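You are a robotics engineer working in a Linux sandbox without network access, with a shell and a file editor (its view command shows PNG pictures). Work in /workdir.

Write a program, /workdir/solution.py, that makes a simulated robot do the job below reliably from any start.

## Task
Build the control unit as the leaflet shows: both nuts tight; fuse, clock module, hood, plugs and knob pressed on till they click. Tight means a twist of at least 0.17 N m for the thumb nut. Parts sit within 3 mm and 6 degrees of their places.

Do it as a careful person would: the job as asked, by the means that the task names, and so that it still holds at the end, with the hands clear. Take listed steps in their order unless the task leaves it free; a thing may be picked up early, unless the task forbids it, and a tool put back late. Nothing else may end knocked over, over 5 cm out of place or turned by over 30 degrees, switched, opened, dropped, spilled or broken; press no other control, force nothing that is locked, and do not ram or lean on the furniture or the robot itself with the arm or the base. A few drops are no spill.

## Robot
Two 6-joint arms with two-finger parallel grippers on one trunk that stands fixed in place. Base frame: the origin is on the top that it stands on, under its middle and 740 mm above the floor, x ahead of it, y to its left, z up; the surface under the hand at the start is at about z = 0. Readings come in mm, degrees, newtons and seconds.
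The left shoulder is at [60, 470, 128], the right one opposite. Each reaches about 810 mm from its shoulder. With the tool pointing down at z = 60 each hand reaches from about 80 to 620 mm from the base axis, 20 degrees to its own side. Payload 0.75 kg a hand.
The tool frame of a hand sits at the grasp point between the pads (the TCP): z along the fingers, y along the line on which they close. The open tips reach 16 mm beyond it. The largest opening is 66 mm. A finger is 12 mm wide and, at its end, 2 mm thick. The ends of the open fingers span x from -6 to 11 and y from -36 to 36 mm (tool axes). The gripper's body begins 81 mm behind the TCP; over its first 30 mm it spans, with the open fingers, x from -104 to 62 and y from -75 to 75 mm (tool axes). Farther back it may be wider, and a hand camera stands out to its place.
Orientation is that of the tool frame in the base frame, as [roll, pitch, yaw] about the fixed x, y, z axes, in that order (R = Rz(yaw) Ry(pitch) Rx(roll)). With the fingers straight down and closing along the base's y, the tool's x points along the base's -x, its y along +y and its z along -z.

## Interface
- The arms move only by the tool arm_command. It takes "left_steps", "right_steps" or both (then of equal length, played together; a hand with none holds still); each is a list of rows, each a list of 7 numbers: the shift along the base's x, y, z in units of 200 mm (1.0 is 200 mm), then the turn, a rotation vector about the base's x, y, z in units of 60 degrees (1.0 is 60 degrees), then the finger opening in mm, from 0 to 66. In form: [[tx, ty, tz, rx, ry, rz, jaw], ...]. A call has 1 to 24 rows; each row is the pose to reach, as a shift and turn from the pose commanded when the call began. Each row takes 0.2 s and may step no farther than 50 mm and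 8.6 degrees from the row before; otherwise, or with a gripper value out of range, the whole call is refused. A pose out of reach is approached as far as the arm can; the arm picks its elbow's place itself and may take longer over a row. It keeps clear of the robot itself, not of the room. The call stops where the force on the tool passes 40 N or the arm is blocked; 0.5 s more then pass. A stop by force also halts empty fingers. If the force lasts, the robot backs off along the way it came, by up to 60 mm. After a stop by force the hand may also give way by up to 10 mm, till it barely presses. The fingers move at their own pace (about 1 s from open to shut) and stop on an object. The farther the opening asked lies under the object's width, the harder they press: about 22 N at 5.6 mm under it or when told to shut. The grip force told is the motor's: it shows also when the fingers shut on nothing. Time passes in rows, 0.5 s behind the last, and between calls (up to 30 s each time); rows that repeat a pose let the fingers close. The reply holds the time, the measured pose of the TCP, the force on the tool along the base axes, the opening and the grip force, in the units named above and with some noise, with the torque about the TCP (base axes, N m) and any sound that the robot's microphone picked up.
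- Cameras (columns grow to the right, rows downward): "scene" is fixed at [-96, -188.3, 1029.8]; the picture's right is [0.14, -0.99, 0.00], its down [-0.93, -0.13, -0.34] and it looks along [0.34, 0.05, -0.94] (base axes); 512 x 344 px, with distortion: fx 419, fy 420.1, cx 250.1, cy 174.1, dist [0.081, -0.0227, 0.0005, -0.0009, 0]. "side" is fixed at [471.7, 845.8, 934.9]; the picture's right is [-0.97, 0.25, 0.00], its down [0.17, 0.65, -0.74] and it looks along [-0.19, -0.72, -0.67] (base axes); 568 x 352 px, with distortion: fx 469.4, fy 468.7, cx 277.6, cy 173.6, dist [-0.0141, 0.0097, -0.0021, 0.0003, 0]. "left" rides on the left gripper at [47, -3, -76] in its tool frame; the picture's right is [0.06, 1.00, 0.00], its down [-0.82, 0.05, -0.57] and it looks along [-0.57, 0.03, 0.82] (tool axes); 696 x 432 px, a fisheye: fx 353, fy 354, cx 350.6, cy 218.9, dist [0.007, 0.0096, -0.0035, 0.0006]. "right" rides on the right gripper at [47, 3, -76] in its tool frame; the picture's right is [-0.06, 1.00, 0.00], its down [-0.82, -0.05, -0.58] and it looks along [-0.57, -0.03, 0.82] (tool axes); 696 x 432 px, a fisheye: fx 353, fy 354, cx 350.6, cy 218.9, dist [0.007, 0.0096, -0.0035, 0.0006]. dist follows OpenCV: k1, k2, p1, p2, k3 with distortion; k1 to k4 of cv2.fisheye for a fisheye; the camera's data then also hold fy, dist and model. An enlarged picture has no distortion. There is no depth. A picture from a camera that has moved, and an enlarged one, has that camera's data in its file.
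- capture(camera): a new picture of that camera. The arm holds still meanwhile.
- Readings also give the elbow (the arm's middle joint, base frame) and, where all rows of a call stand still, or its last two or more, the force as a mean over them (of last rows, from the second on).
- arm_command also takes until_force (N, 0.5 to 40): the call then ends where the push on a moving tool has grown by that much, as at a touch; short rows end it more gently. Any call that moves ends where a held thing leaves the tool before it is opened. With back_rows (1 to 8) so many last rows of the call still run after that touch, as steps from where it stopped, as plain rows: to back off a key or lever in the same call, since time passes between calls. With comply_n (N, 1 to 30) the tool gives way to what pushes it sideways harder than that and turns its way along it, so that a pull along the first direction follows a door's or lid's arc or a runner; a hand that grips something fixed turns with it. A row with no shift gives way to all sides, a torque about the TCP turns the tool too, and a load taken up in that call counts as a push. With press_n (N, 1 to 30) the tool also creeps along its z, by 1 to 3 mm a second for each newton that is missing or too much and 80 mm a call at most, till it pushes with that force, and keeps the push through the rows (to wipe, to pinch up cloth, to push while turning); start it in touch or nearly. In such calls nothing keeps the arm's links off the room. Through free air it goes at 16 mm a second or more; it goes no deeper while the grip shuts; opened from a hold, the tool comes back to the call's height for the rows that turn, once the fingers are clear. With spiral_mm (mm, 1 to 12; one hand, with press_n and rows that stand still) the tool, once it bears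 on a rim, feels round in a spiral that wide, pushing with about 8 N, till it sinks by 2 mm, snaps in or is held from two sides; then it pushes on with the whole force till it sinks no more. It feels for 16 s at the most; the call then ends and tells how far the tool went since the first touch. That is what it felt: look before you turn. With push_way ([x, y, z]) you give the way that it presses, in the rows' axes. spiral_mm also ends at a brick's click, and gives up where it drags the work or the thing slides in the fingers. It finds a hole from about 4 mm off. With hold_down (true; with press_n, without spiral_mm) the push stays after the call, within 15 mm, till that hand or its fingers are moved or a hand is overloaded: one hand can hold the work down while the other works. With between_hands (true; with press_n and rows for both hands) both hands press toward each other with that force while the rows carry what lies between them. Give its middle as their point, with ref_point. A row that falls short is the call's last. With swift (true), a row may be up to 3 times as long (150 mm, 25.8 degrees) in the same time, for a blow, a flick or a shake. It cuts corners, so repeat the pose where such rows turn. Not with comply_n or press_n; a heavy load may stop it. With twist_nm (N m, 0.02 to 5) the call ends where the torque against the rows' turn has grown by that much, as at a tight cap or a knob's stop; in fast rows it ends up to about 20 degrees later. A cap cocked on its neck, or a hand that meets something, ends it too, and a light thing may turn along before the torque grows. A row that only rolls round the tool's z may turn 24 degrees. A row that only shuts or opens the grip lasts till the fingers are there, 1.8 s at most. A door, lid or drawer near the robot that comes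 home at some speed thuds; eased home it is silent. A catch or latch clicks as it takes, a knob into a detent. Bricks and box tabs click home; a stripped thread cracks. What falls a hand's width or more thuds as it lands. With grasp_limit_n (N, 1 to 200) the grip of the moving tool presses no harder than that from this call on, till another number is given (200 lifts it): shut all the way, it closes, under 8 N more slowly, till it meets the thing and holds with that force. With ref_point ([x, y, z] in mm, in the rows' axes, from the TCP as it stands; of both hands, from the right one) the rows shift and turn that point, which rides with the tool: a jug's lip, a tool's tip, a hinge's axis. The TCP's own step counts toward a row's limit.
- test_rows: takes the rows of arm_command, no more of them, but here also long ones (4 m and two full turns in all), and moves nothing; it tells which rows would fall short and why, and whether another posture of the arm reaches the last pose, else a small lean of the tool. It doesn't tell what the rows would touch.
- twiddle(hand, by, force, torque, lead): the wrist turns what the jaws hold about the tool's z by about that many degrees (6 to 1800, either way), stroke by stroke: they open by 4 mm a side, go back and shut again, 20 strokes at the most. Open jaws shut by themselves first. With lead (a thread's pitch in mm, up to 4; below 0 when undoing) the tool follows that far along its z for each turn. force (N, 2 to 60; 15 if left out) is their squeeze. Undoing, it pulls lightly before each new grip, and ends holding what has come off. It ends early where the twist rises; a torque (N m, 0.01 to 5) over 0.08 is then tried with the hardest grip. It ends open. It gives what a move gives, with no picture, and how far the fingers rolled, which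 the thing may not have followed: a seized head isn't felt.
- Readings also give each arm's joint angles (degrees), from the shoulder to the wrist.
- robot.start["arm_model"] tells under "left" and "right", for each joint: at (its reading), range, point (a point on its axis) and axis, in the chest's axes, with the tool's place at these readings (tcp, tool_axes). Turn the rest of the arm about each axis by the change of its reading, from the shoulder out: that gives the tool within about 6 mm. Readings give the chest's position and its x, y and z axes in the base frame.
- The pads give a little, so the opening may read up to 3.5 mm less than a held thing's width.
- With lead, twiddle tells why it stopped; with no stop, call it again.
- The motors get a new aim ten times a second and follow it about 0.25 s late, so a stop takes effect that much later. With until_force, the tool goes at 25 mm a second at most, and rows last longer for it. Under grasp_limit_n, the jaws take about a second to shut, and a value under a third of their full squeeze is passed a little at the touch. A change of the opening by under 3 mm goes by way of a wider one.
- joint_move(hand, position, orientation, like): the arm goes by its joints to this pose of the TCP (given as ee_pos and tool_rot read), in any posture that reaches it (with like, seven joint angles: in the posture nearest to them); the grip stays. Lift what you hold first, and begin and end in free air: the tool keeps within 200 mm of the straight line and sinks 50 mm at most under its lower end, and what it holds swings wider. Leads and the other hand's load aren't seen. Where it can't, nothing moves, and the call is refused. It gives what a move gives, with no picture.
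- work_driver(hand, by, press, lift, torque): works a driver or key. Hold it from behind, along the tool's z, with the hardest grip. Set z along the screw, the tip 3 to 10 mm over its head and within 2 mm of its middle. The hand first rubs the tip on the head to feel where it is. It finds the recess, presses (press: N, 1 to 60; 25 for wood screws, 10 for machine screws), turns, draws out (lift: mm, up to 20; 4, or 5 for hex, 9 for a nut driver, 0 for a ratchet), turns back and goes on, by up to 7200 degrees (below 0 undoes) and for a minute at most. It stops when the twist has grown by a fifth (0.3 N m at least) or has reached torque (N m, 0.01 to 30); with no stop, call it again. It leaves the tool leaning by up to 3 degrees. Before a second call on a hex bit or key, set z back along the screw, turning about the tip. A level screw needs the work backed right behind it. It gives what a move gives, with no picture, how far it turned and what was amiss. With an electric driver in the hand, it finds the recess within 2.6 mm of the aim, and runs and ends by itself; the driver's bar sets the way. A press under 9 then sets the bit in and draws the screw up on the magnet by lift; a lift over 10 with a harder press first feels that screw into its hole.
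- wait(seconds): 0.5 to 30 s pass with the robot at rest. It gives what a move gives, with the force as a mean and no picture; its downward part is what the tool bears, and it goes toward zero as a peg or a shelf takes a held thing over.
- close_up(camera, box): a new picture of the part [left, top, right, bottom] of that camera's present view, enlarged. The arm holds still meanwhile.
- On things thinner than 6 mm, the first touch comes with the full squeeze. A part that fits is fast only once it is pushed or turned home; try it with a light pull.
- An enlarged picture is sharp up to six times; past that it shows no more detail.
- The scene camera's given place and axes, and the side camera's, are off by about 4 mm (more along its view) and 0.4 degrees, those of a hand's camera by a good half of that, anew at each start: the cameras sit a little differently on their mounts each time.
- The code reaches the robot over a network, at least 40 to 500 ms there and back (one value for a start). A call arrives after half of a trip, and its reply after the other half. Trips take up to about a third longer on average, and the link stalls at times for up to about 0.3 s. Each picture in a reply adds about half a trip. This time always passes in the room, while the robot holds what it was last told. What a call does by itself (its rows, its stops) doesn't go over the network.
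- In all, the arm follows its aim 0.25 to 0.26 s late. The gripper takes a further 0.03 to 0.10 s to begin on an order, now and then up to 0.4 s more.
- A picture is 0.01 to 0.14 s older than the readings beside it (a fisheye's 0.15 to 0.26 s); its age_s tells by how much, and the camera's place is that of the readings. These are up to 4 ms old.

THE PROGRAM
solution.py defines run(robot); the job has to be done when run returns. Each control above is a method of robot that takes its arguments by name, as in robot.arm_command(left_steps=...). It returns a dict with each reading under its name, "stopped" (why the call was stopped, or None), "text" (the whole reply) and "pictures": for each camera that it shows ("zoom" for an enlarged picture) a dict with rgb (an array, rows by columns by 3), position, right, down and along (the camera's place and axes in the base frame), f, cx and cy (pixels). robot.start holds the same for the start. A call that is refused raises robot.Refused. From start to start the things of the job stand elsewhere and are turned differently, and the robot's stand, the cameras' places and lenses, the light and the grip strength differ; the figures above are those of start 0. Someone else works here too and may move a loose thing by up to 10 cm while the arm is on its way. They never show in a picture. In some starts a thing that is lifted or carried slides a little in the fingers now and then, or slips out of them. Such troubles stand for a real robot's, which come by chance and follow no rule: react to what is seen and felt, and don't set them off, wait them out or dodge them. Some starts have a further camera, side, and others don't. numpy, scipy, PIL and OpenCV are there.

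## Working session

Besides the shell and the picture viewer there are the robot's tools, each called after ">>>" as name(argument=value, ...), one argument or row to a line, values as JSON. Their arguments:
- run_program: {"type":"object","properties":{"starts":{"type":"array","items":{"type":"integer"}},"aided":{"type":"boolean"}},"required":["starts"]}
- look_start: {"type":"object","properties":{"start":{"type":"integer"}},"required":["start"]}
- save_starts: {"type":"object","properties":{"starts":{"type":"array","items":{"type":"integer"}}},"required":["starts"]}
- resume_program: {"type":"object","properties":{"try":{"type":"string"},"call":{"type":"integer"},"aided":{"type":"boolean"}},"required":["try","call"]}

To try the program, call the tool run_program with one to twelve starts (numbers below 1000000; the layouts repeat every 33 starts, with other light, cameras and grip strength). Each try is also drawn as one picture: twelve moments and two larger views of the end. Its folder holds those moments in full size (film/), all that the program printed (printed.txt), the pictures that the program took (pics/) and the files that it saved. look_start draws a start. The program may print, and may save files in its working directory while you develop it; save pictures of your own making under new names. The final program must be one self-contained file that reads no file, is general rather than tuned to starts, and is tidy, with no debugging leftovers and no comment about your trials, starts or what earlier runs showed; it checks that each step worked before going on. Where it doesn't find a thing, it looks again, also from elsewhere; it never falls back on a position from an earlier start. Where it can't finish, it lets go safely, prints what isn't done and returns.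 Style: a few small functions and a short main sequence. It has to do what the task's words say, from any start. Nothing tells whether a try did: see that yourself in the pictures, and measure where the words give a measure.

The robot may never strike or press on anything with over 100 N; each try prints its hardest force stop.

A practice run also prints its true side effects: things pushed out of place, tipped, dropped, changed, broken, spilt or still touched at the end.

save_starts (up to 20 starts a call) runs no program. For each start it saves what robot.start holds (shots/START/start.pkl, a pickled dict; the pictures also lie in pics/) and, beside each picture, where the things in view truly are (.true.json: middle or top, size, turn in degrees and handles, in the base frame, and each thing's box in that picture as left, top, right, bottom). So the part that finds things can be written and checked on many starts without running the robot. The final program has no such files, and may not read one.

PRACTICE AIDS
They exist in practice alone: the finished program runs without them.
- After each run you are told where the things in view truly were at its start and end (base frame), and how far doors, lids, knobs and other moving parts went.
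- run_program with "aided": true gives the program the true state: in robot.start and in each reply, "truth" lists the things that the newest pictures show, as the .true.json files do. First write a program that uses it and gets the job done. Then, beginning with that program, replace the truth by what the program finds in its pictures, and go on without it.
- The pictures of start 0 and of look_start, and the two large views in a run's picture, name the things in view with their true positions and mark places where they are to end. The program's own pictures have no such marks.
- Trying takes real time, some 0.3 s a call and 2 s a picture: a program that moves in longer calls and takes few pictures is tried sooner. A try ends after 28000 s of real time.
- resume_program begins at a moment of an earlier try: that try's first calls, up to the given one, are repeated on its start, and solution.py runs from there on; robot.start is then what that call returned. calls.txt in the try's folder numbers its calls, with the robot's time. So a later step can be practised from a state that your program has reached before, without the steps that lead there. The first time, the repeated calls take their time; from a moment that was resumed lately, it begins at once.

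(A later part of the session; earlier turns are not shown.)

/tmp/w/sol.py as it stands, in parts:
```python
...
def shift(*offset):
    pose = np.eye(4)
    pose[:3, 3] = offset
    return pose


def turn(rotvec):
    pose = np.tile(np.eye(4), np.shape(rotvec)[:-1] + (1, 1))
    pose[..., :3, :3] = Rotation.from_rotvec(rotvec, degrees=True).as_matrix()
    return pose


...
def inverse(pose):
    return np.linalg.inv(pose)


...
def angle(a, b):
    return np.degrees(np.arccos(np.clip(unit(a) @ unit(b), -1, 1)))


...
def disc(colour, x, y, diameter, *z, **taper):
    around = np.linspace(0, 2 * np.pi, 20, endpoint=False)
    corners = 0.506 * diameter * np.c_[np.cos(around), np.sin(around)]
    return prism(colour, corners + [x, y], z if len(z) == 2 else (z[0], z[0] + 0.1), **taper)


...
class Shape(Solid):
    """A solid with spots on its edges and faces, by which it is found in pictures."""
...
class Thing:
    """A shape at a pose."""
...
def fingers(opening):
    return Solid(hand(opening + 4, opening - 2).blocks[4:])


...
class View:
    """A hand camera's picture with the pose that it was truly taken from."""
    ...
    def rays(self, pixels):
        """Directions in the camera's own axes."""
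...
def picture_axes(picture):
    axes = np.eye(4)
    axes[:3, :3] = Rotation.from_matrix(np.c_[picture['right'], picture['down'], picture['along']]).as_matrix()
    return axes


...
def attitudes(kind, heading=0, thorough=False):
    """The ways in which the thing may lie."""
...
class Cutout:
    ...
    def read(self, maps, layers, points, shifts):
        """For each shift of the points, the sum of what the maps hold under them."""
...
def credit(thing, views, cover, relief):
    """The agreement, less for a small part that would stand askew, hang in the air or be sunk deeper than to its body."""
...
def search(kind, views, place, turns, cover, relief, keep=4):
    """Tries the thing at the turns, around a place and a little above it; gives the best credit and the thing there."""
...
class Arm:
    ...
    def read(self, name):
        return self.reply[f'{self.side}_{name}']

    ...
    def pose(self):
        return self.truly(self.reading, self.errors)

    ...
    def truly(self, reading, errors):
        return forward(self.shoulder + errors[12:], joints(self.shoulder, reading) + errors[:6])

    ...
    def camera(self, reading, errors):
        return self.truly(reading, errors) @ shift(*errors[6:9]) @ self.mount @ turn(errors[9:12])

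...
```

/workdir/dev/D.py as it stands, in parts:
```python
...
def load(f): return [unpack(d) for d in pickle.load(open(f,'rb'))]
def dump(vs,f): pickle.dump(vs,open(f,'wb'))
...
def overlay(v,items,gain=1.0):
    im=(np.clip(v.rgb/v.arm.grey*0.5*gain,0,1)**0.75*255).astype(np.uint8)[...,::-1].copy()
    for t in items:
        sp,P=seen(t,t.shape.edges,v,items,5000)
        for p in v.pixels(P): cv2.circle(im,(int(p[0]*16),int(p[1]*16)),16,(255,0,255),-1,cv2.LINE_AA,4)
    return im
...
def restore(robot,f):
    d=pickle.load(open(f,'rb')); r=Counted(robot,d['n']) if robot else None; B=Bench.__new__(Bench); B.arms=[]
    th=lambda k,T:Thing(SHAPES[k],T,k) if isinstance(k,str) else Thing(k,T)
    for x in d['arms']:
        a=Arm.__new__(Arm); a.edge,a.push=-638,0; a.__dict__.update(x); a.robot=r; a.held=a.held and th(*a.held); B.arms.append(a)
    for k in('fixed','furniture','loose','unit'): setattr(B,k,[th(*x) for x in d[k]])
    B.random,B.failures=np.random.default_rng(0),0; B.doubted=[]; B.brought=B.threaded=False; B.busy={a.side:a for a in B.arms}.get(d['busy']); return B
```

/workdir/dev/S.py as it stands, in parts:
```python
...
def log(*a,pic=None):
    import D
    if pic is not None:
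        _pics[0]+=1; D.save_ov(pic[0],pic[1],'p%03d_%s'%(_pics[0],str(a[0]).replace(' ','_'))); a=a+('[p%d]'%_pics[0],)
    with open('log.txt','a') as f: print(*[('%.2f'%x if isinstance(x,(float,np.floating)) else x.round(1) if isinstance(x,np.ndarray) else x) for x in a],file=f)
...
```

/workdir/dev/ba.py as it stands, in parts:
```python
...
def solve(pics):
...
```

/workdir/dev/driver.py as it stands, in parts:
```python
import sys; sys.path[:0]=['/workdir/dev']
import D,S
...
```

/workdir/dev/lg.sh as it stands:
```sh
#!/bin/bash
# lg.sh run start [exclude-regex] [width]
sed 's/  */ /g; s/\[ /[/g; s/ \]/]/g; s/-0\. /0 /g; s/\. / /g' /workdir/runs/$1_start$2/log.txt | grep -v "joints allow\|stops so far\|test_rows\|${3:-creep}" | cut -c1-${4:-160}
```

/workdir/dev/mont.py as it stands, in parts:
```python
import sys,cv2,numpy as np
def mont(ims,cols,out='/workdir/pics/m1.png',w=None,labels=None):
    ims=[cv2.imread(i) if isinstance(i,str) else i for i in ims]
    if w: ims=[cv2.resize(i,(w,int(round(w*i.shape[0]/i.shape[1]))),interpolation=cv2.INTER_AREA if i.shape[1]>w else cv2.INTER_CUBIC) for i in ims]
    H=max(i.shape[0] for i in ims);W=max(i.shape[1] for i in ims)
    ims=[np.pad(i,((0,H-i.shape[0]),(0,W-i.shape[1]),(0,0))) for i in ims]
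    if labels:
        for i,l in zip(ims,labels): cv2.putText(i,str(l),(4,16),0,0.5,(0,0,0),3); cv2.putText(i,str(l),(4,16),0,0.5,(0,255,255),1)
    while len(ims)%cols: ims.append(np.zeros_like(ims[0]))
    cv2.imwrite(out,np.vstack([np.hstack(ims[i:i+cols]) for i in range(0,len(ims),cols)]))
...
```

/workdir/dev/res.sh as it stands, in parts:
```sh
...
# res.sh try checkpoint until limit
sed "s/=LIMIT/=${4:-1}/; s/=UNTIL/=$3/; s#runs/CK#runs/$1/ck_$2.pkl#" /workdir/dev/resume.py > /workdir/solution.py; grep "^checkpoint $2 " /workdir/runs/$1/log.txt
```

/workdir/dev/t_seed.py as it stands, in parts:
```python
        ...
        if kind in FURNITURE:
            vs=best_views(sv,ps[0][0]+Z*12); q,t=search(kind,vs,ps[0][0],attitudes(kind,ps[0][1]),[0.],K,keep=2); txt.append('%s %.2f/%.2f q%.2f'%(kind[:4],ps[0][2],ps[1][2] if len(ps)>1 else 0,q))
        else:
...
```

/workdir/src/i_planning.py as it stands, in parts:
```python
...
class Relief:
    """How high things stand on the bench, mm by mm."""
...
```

```bash
cd /workdir && dev/lg.sh 035 40 "creep" 130 | sed -n '/checkpoint 14 /,$p' | grep -v "^guide\|^track" | cut -c1-110 | head -80
```

```text
checkpoint 14 call 1325 clock 2615.80
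examine left [-15.7 2 -0.4 0.7 2.8 179.7] tilt 90.23 0.52 0.56 o 0.65 [0 0 0.4] [p139]
hover [0.3 -1 0 0 0 0.] 0.56 tilt 35.06 [0 10.6 12.2] [p140]
shut [-0.1 -0.3 -0.4 0 -0.1 0.6] 20.80 21.70
in hand [0.6 0.4 0.2 -0.1 0.9 -0.2] 0.51 0.40 0.43 0.34 0.45 0.40 0.33 0.36 0.37 0.36 20.80 [p141]
 close in 0.64 [0.6 0.1 -1.1 -0.5 0.6 0.5]
 bear 3.82 [0.3, -1.5, 3.5] [0.3 -0.9]
 bear 3.69 [0.6, -1.4, 5.9] [0.3 -0.9]
 bear 3.36 [1.0, -1.2, 9.8] [0.3 -0.2]
 bear 3.37 [-0.3, -1.3, 12.5] [0.1 0.1]
 bear 3.35 [-1.6, 1.1, 12.5] [-0.1 0.3]
 bear 3.25 [0.2, -0.7, 17.1] [0.2 -0.1]
in hand [0.1 0 -0.1 0 -1.1 0.1] 0.51 0.41 0.43 0.32 0.47 0.40 0.36 0.36 0.39 0.31 20.80 [p143]
probe [1.7 -1.9 9.1 -0.4 0.1 1.] [0.9 0.9] [0.2, -0.7, 17.1]
in hand [-0.1 0 0.2 0 0 -0.1] 0.50 0.41 0.43 0.33 0.46 0.40 0.35 0.36 0.38 0.41 20.80 [p144]
 close in 0.92 [0.4 -0.4 0 0 0.1 1.]
 close in 0.49 [0 0.4 -0.5 -0.2 -0.2 -0.3]
 bear 4.29 [0.0, -0.8, 5.1] [0.3 -1.1]
 bear 4.00 [2.9, -3.9, 8.7] [0.5 -0.4]
 bear 3.90 [-1.8, 0.3, 10.2] [-0.2 0.7]
 bear 3.91 [-0.2, 0.5, 12.7] [0 0.2]
 bear 3.96 [2.6, -1.6, 16.1] [0.7 -0.7]
in hand [0.1 0.1 -0.2 0 -0.1 -0.] 0.50 0.40 0.42 0.33 0.46 0.40 0.35 0.35 0.38 0.26 20.80 [p146]
probe [1.4 -0.9 9.8 -0.8 -0.1 0.1] [0.3 0.2] [2.6, -1.6, 16.1]
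in hand [-0.1 0 0.2 0.1 0.1 0.] 0.50 0.40 0.44 0.34 0.47 0.40 0.35 0.36 0.38 0.41 20.80 [p147]
 close in 0.44 [-0.2 0.5 -1.3 -0.3 -0.1 0.5]
 bear 3.91 [0.3, -1.4, 4.2] [0.5 -0.9]
 bear 3.77 [-0.1, 0.1, 8.1] [0.4 -0.9]
 bear 3.65 [0.1, 0.4, 8.7] [0 0.7]
 bear 3.73 [-0.1, 0.2, 12.3] [0 0.2]
 bear 3.62 [-2.8, 4.8, 14.3] [0.2 0.1]
in hand [0.1 0 -0.2 -0.1 -0.1 0.] 0.50 0.42 0.41 0.33 0.46 0.41 0.35 0.35 0.38 0.36 20.80 [p149]
probe [0.1 -0.4 9.4 -0.7 0.2 0.6] [0.6 0.6] [-2.8, 4.8, 14.3]
in hand [0 0 0.1 0 1 0.1] 0.50 0.43 0.43 0.34 0.47 0.41 0.34 0.37 0.38 0.43 20.80 [p150]
 close in 0.67 [-0.6 -0.1 0.5 -0.7 0.3 0.1]
 bear 4.04 [1.3, -1.9, 4.6] [0.6 -1.2]
 bear 3.93 [1.2, -1.5, 7.8] [0.4 -1.]
 bear 3.62 [0.9, -1.3, 10.2] [0 0.1]
 bear 3.64 [1.1, -1.7, 11.7] [-0.2 0.3]
 bear 3.52 [-0.4, 1.0, 13.2] [0.1 0.1]
in hand [0.1 0 -0.2 -0.2 -0.2 -0.] 0.54 0.43 0.41 0.32 0.47 0.41 0.35 0.35 0.39 0.31 20.80 [p152]
probe [0.3 -2.8 9.5 -1.1 0.9 0.5] [0.5 0.5] [-0.4, 1.0, 13.2]
in hand [0 0 0.1 0.1 0.3 0.2] 0.50 0.39 0.43 0.32 0.46 0.39 0.34 0.36 0.37 0.29 20.80 [p153]
 close in 0.65 [0.6 -0.1 -0.3 -0.5 -0.1 -0.1]
 bear 4.14 [1.3, -1.3, 4.4] [0.3 -1.3]
 bear 4.09 [0.2, -1.0, 6.9] [0.4 -1.]
 bear 3.81 [-0.9, -0.3, 10.9] [-0.3 0.5]
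 bear 3.61 [1.1, -2.7, 12.4] [0 0.1]
 bear 3.61 [-0.9, 0.2, 15.3] [0 0.1]
in hand [0 0 0 0 -0.1 0.1] 0.50 0.40 0.42 0.32 0.47 0.41 0.35 0.36 0.39 0.30 20.80 [p155]
probe [1.7 -1.9 9.4 -1 0.6 0.6] [0.6 0.6] [-0.9, 0.2, 15.3]
in hand [-0.1 0 0.2 0 -0.1 0.1] 0.50 0.39 0.42 0.32 0.45 0.39 0.35 0.36 0.37 0.30 20.80 [p156]
 close in 0.43 [0.2 -0.1 0.2 -0.1 -0.2 0.4]
 bear 4.17 [1.4, -0.7, 5.6] [0.5 -1.1]
 bear 3.89 [1.8, -1.8, 7.6] [0 -0.]
 bear 3.79 [1.4, -2.2, 10.2] [0 0.1]
 bear 3.69 [2.0, -1.5, 12.2] [0 0.1]
 bear 3.63 [-2.8, 1.4, 13.8] [-0.3 0.2]
in hand [0 0 -0.1 0 0.1 0.2] 0.49 0.41 0.42 0.32 0.47 0.41 0.35 0.36 0.38 0.30 20.80 [p158]
probe [0.5 -0.1 9.3 -0.8 0 0.6] [0.7 0.6] [-2.8, 1.4, 13.8]
TROUBLE knob: the knob does not go in 
 bear 2.13 [-0.1, -2.2, 1.8] [0.4 0.3]
 bear 0.25 [-0.3, -1.4, 4.1] [0 0.2]
down [0.2 1.1 -1.3 -0.1 -0.2 -0.4]
survey tray:0.38 foam:0.52 rack:0.52 knob:0.44
placed [2 4.3 4.5 4.9 -10.1 -1.3] 0.10 0.05 [p160]
examine right [-13.4 -7.3 1.1 6.2 -0.4 179.5] tilt 93.33 0.50 0.60 o 0.72 [0 0 -0.2] [p161]
hover [-0.1 -0.7 0 0 0 0.] 0.64 tilt 44.82 [5.3 14.1 12.2] [p162]
shut [0.9 -0.5 -0.6 -0.2 -0.2 0.3] 20.50 21.70
in hand [1.6 0.9 0 0.7 -2.5 1.3] 0.50 0.42 0.41 0.35 0.41 0.39 0.24 0.35 0.39 0.36 20.50 [p163]
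 close in 0.66 [-0.1 -0.4 1.4 -0.4 0.3 0.7]
 bear 7.23 [2.5, -1.2, 8.0] [0 -1.8]
 bear 7.19 [2.6, -1.9, 10.1] [0 -0.1]
 bear 6.88 [-1.7, 0.3, 11.8] [-0.6 0.1]
 bear 4.81 [1.5, -1.7, 15.6] [-1.1 -1.3]
in hand [-2.3 1.4 4.4 0.1 -21.2 0.7] 0.41 0.35 0.37 0.39 0.35 0.29 0.42 0.50 0.44 0.26 20.60 [p165]
probe [-2.6 -2.8 6.9 16.4 -11.8 0.1] [4.6 1.7] [1.5, -1.7, 15.6]
 ** heard: snap
 bear 10.44 [1.9, -0.6, 14.5] [4.3 4.4]
home 4.44 [1.9, -0.6, 14.5]
```

```bash
cd /workdir && cat src/d_views.py | sed -n 1,58p; sed -n 1,30p src/e_fitting.py; sed -n '/^def outline/,/^def agreement/p' src/e_fitting.py; sed -n '/^def attitudes/,/^class/p' src/e_search.py; ls runs/035_start30/pics | tail -3; cat runs/035_start30/pics/$(ls runs/035_start30/pics | grep json | tail -1)
```

```text
# ---------------------------------------------------------------- cameras

LENS_SIZE = np.array([696, 432])
FISHEYE_OFFSET = 0.75  # pixels by which a whole picture lies beside the enlarged ones


class View:
    """A hand camera's picture with the pose that it was truly taken from."""

    def __init__(self, picture, pose):
        self.rgb, self.pose, self.blurred = picture['rgb'], pose, {}
        self.focal = np.array([picture['f'], picture.get('fy', picture['f'])])
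        self.dist = picture['dist'] if picture.get('model') == 'fisheye' else None
        self.centre = np.array([picture['cx'], picture['cy']]) - (0 if self.dist is None else FISHEYE_OFFSET)

    @property
    def eye(self):
        return self.pose[:3, 3]

    def _stretch(self, theta):
        return 1 + sum(k * theta ** (2 * i + 2) for i, k in enumerate(self.dist))

    def pixels(self, points):
        p = (np.asarray(points) - self.eye) @ self.pose[:3, :3]
        if self.dist is None:
            return p[..., :2] / np.maximum(p[..., 2:], 1e-3) * self.focal + self.centre
        theta = np.minimum(np.arctan2(np.linalg.norm(p[..., :2], axis=-1, keepdims=True), p[..., 2:]), 1.5)
        return unit(p[..., :2]) * theta * self._stretch(theta) * self.focal + self.centre

    def shows(self, points):
        pixels = self.pixels(points)
        return np.all((pixels > 4) & (pixels < np.array(self.rgb.shape[1::-1]) - 5), axis=-1)

    def tones(self, pixels, blur):
        """The colours at a table of pixels, as multiples of the bench's grey."""
        level = int(2 * np.log2(max(blur, 0.7) / 0.7))
        if level not in self.blurred:
            self.blurred[level] = cv2.GaussianBlur(self.rgb, (0, 0), 0.7 * 2 ** (level / 2))
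        colours = cv2.remap(self.blurred[level], pixels.astype(np.float32), None, cv2.INTER_LINEAR, borderMode=cv2.BORDER_REPLICATE)
        return colours / np.float32(self.arm.grey)

    def rays(self, pixels):
        """Directions in the camera's own axes."""
        xy = (np.asarray(pixels, float) - self.centre) / self.focal
        if self.dist is None:
            return unit(np.c_[xy, np.ones(len(xy))])
        theta = radius = np.linalg.norm(xy, axis=-1, keepdims=True)
        for _ in range(6):
            theta = radius / self._stretch(theta)
        return np.c_[unit(xy) * np.sin(theta), np.cos(theta)]


def picture_axes(picture):
    axes = np.eye(4)
    axes[:3, :3] = Rotation.from_matrix(np.c_[picture['right'], picture['down'], picture['along']]).as_matrix()
    return axes


# ---------------------------------------------------------------- fitting a shape to pictures

def likeness(tones, colours):
    """From 0 to 1, how well the tones agree with the colours, given by their numbers."""
    hue, saturation, value = np.moveaxis(cv2.cvtColor(tones, cv2.COLOR_RGB2HSV), -1, 0)
    middle, spread, dull, vivid, dim, bright = np.moveaxis(np.float32(list(COLOURS.values()))[colours], -1, 0)
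    margins = [(spread - abs(wrap(hue - middle))) / 8, (saturation - dull) / 0.12, (vivid - saturation) / 0.12,
               (value - dim) / 0.3, (bright - value) / 0.4]
    return np.clip(0.5 + np.min(margins, axis=0), 0, 1)


def seen(thing, spots, view, cover, limit=700):
    """Those of the thing's spots that the view shows, and where they are."""
    spots = thing.shape.in_sight(spots, thing.own(view.eye), limit)
    points = apply(thing.pose, spots.points)
    free = view.shows(points)
    for other in [*view.cover, *cover]:
        if other is not thing:
            free[free] = ~other.hides(points[free], view.eye)
    return spots[free], points[free]


def outward(thing, spots, eye):
    """For spots on edges, the direction across the edge and across the line of sight, away from their block."""
    across = unit(np.cross(spots.along, thing.own(eye) - spots.points))
    side = np.sign((across * thing.shape.normals[spots.faces].sum(1)).sum(1) + 1e-9)
    return across * side[:, None] @ thing.pose[:3, :3].T

def outline(thing, views, cover=()):
    """From 0 to 1, how well the views bear out the thing's edges."""
    edges = [np.zeros(5)]
    for view in views:
        spots, points = seen(thing, thing.shape.edges, view, cover)
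        if len(points) >= 8:
            offsets, strengths, step = edge_offsets(view, spots, points, outward(thing, spots, view.eye), 1.5)
            edges.append((strengths * np.exp(-0.5 * (offsets / max(0.5, 1.2 * step)) ** 2)).max(1))
    return np.concatenate(edges).mean()


def agreement(thing, views, cover=()):
def attitudes(kind, heading=0, thorough=False):
    """The ways in which the thing may lie."""
    if not SHAPES[kind].small:
        leans = itertools.product((-20, -10, 0, 10, 20), (-9, 0, 9)) if 'board' in kind else [(0, 0)]
        return [turn(Z * (heading + back)) @ turn([roll, pitch, 0]) for roll, pitch in leans for back in (0, 180)]
    if kind in ROUND:
        tilts = range(0, 91 if kind == 'spacer' else 181, 18) if thorough or kind != 'spacer' else (0, 90)
        return [turn(Z * way) @ turn(X * tilt) for tilt in tilts
                for way in np.linspace(0, 360, int(18 * np.sin(np.radians(tilt))) + 1, endpoint=False)]
    rests = [(0, 0, 0), (90, 0, 0), (0, 90, 0), (180, 0, 0)]
    if thorough:
        rests += [turn_ for tilt in (30, 60, 120) for turn_ in [(tilt, 0, 0), (0, tilt, 0)]] + [rotvec(turn(Y * lean) @ turn(X * 90)) for lean in (-35, 35)]
    return [turn(Z * way) @ turn(np.array(rest, float)) for rest in rests for way in range(0, 180 if rest[0] in (0, 180) and not rest[1] else 360, 15)]


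class Cutout:
984_zoom.png
988_zoom.json
988_zoom.png
{"position": [297.8, -26.2, 189.2], "right": [0.7234, -0.69, 0.0261], "down": [-0.5867, -0.5942, 0.5502], "along": [-0.3642, -0.4133, -0.8346], "f": 357.7, "cx": 568.0, "cy": 526.9, "age_s": 0.183}
```

```bash
cd /workdir && cat >> dev/D.py <<'E'

def zooms(run):
    return sorted(glob.glob(run+'/pics/*_zoom.png'),key=lambda f:int(f.split('/')[-1].split('_')[0]))
def match_zoom(run,p):
    """index of the zoom picture under overlay number p"""
    o=cv2.imread(glob.glob(run+'/p%03d_*.jpg'%p)[0],0); t=lambda i:(lambda a:(a-a.mean())/a.std())(np.float32(cv2.resize(i,(24,24),interpolation=cv2.INTER_AREA)))
    c=run+'/thumbs.pkl'
    if not os.path.exists(c): dump([t(cv2.imread(f,0)) for f in zooms(run)],c)
    return int(np.argmax([(t(o)*x).mean() for x in pickle.load(open(c,'rb'))]))
def zoom_view(run,i,arm,jaw):
    f=zooms(run)[i]; pic=json.load(open(f[:-3]+'json')); pic['rgb']=cv2.imread(f)[...,::-1].copy()
    cam=picture_axes(pic); cam[:3,3]=pic['position']; reading=cam@inverse(arm.mount)
    v=View(pic,arm.camera(reading,arm.errors)); v.arm=arm; v.tool=arm.truly(reading,arm.errors); v.cover=[Thing(fingers(jaw),v.tool)]; return v
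def aimed_at(vs):
    A=sum(np.eye(3)-np.outer(d,d) for d in [v.pose[:3,:3]@v.rays([np.array(v.rgb.shape[1::-1])/2])[0] for v in vs])
    b=sum((np.eye(3)-np.outer(d,d))@v.eye for v in vs for d in [v.pose[:3,:3]@v.rays([np.array(v.rgb.shape[1::-1])/2])[0]])
    return np.linalg.solve(A,b)
E
cd /tmp/w && cat > k.py <<'E'
import sys,re; sys.path[:0]=['/workdir/dev']
from D import *
variants={'pale7':Shape(disc('black',0,0,21.7,0,16),disc('pale',0,0,15.8,16),disc('black',0,0,7,-0.1,0.15)),
'ivory7':Shape(disc('black',0,0,21.7,0,16),disc('ivory',0,0,15.8,16),disc('black',0,0,7,-0.1,0.15)),
'ivory8':Shape(disc('black',0,0,21.7,0,16),disc('ivory',0,0,15.8,16),disc('black',0,0,8.2,-0.1,0.15))}
tiles=[]
for r in sorted(glob.glob('/workdir/runs/03[45]_start*')):
    L=open(r+'/log.txt').read()
    if 'checkpoint 14 ' not in L: continue
    B=restore(None,r+'/ck_14.pkl')
    for l in L.split('checkpoint 14 ')[1].split('\n'):
        if not l.startswith('examine'): continue
        tilt=float(l.split('tilt')[1].split()[0])
        if tilt<45: continue
        p=int(re.findall(r'\[p(\d+)',l)[0]); arm=B.arms[l.split()[1]=='right']; i=match_zoom(r,p); vs=[zoom_view(r,j,arm,34) for j in (i-1,i)]
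        c=aimed_at(vs); rel=Relief(B.furniture); out=[]
        SHAPES['knob']=variants['ivory7']
        sc,t=search('knob',vs,np.r_[c[:2],max(c[2]-19,0)],attitudes('knob'),[],rel)
        for name,sh in variants.items():
            ts=[fit([Thing(sh,P,'knob')],vs,2,[])[0] for P in (t.pose,t.pose@shift(0,0,16)@turn(X*180))]
            out.append('%s %.2f/%.2f'%(name,*[credit(x,vs,[],rel) for x in ts]))
        print(r[-2:],p,round(angle(t.pose[:3,2],Z)),*out,flush=True)
        tiles+=[cv2.putText(cv2.resize(overlay(v,[t]),(190,190)),'%s %d'%(r[-2:],p),(3,14),0,0.5,(0,255,255)) for v in vs]
tiles+=[tiles[0]*0]*(-len(tiles)%8); cv2.imwrite('/workdir/pics/m1.png',np.vstack([np.hstack(tiles[i:i+8]) for i in range(0,len(tiles),8)]))
E
time python3 k.py
```

```text
30 123 91 pale7 0.41/0.62 ivory7 0.41/0.62 ivory8 0.41/0.63
30 125 90 pale7 0.52/0.58 ivory7 0.61/0.58 ivory8 0.61/0.55
30 127 87 pale7 0.69/0.53 ivory7 0.69/0.54 ivory8 0.69/0.53
30 129 91 pale7 0.53/0.58 ivory7 0.62/0.58 ivory8 0.63/0.56
30 131 90 pale7 0.68/0.48 ivory7 0.68/0.50 ivory8 0.66/0.50
30 133 86 pale7 0.64/0.49 ivory7 0.64/0.49 ivory8 0.67/0.49
40 139 88 pale7 0.53/0.58 ivory7 0.65/0.58 ivory8 0.65/0.57
40 161 93 pale7 0.55/0.53 ivory7 0.57/0.53 ivory8 0.57/0.52
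real	0m12.650s
user	0m11.690s
sys	0m0.703s
```

View /workdir/pics/m1.png

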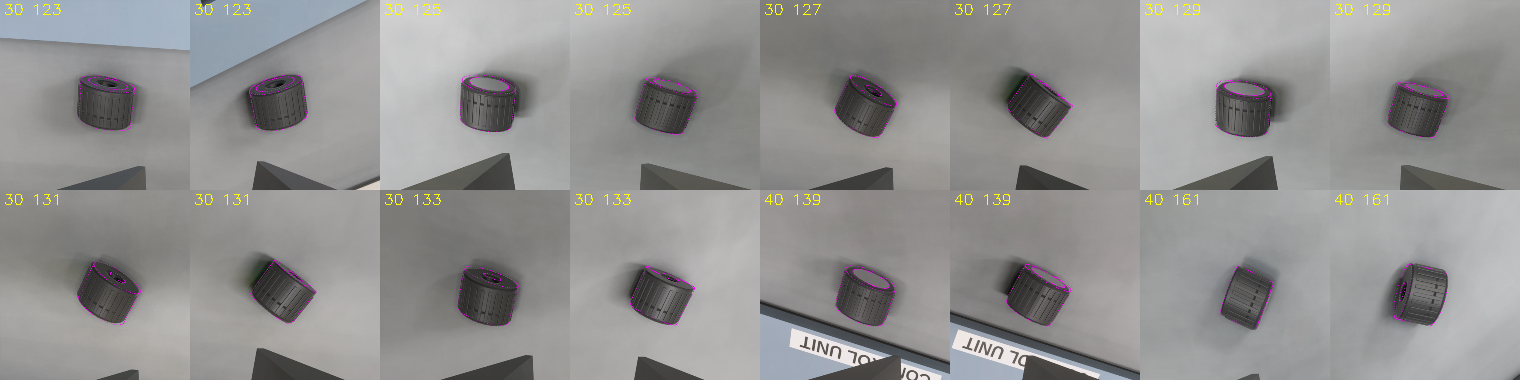

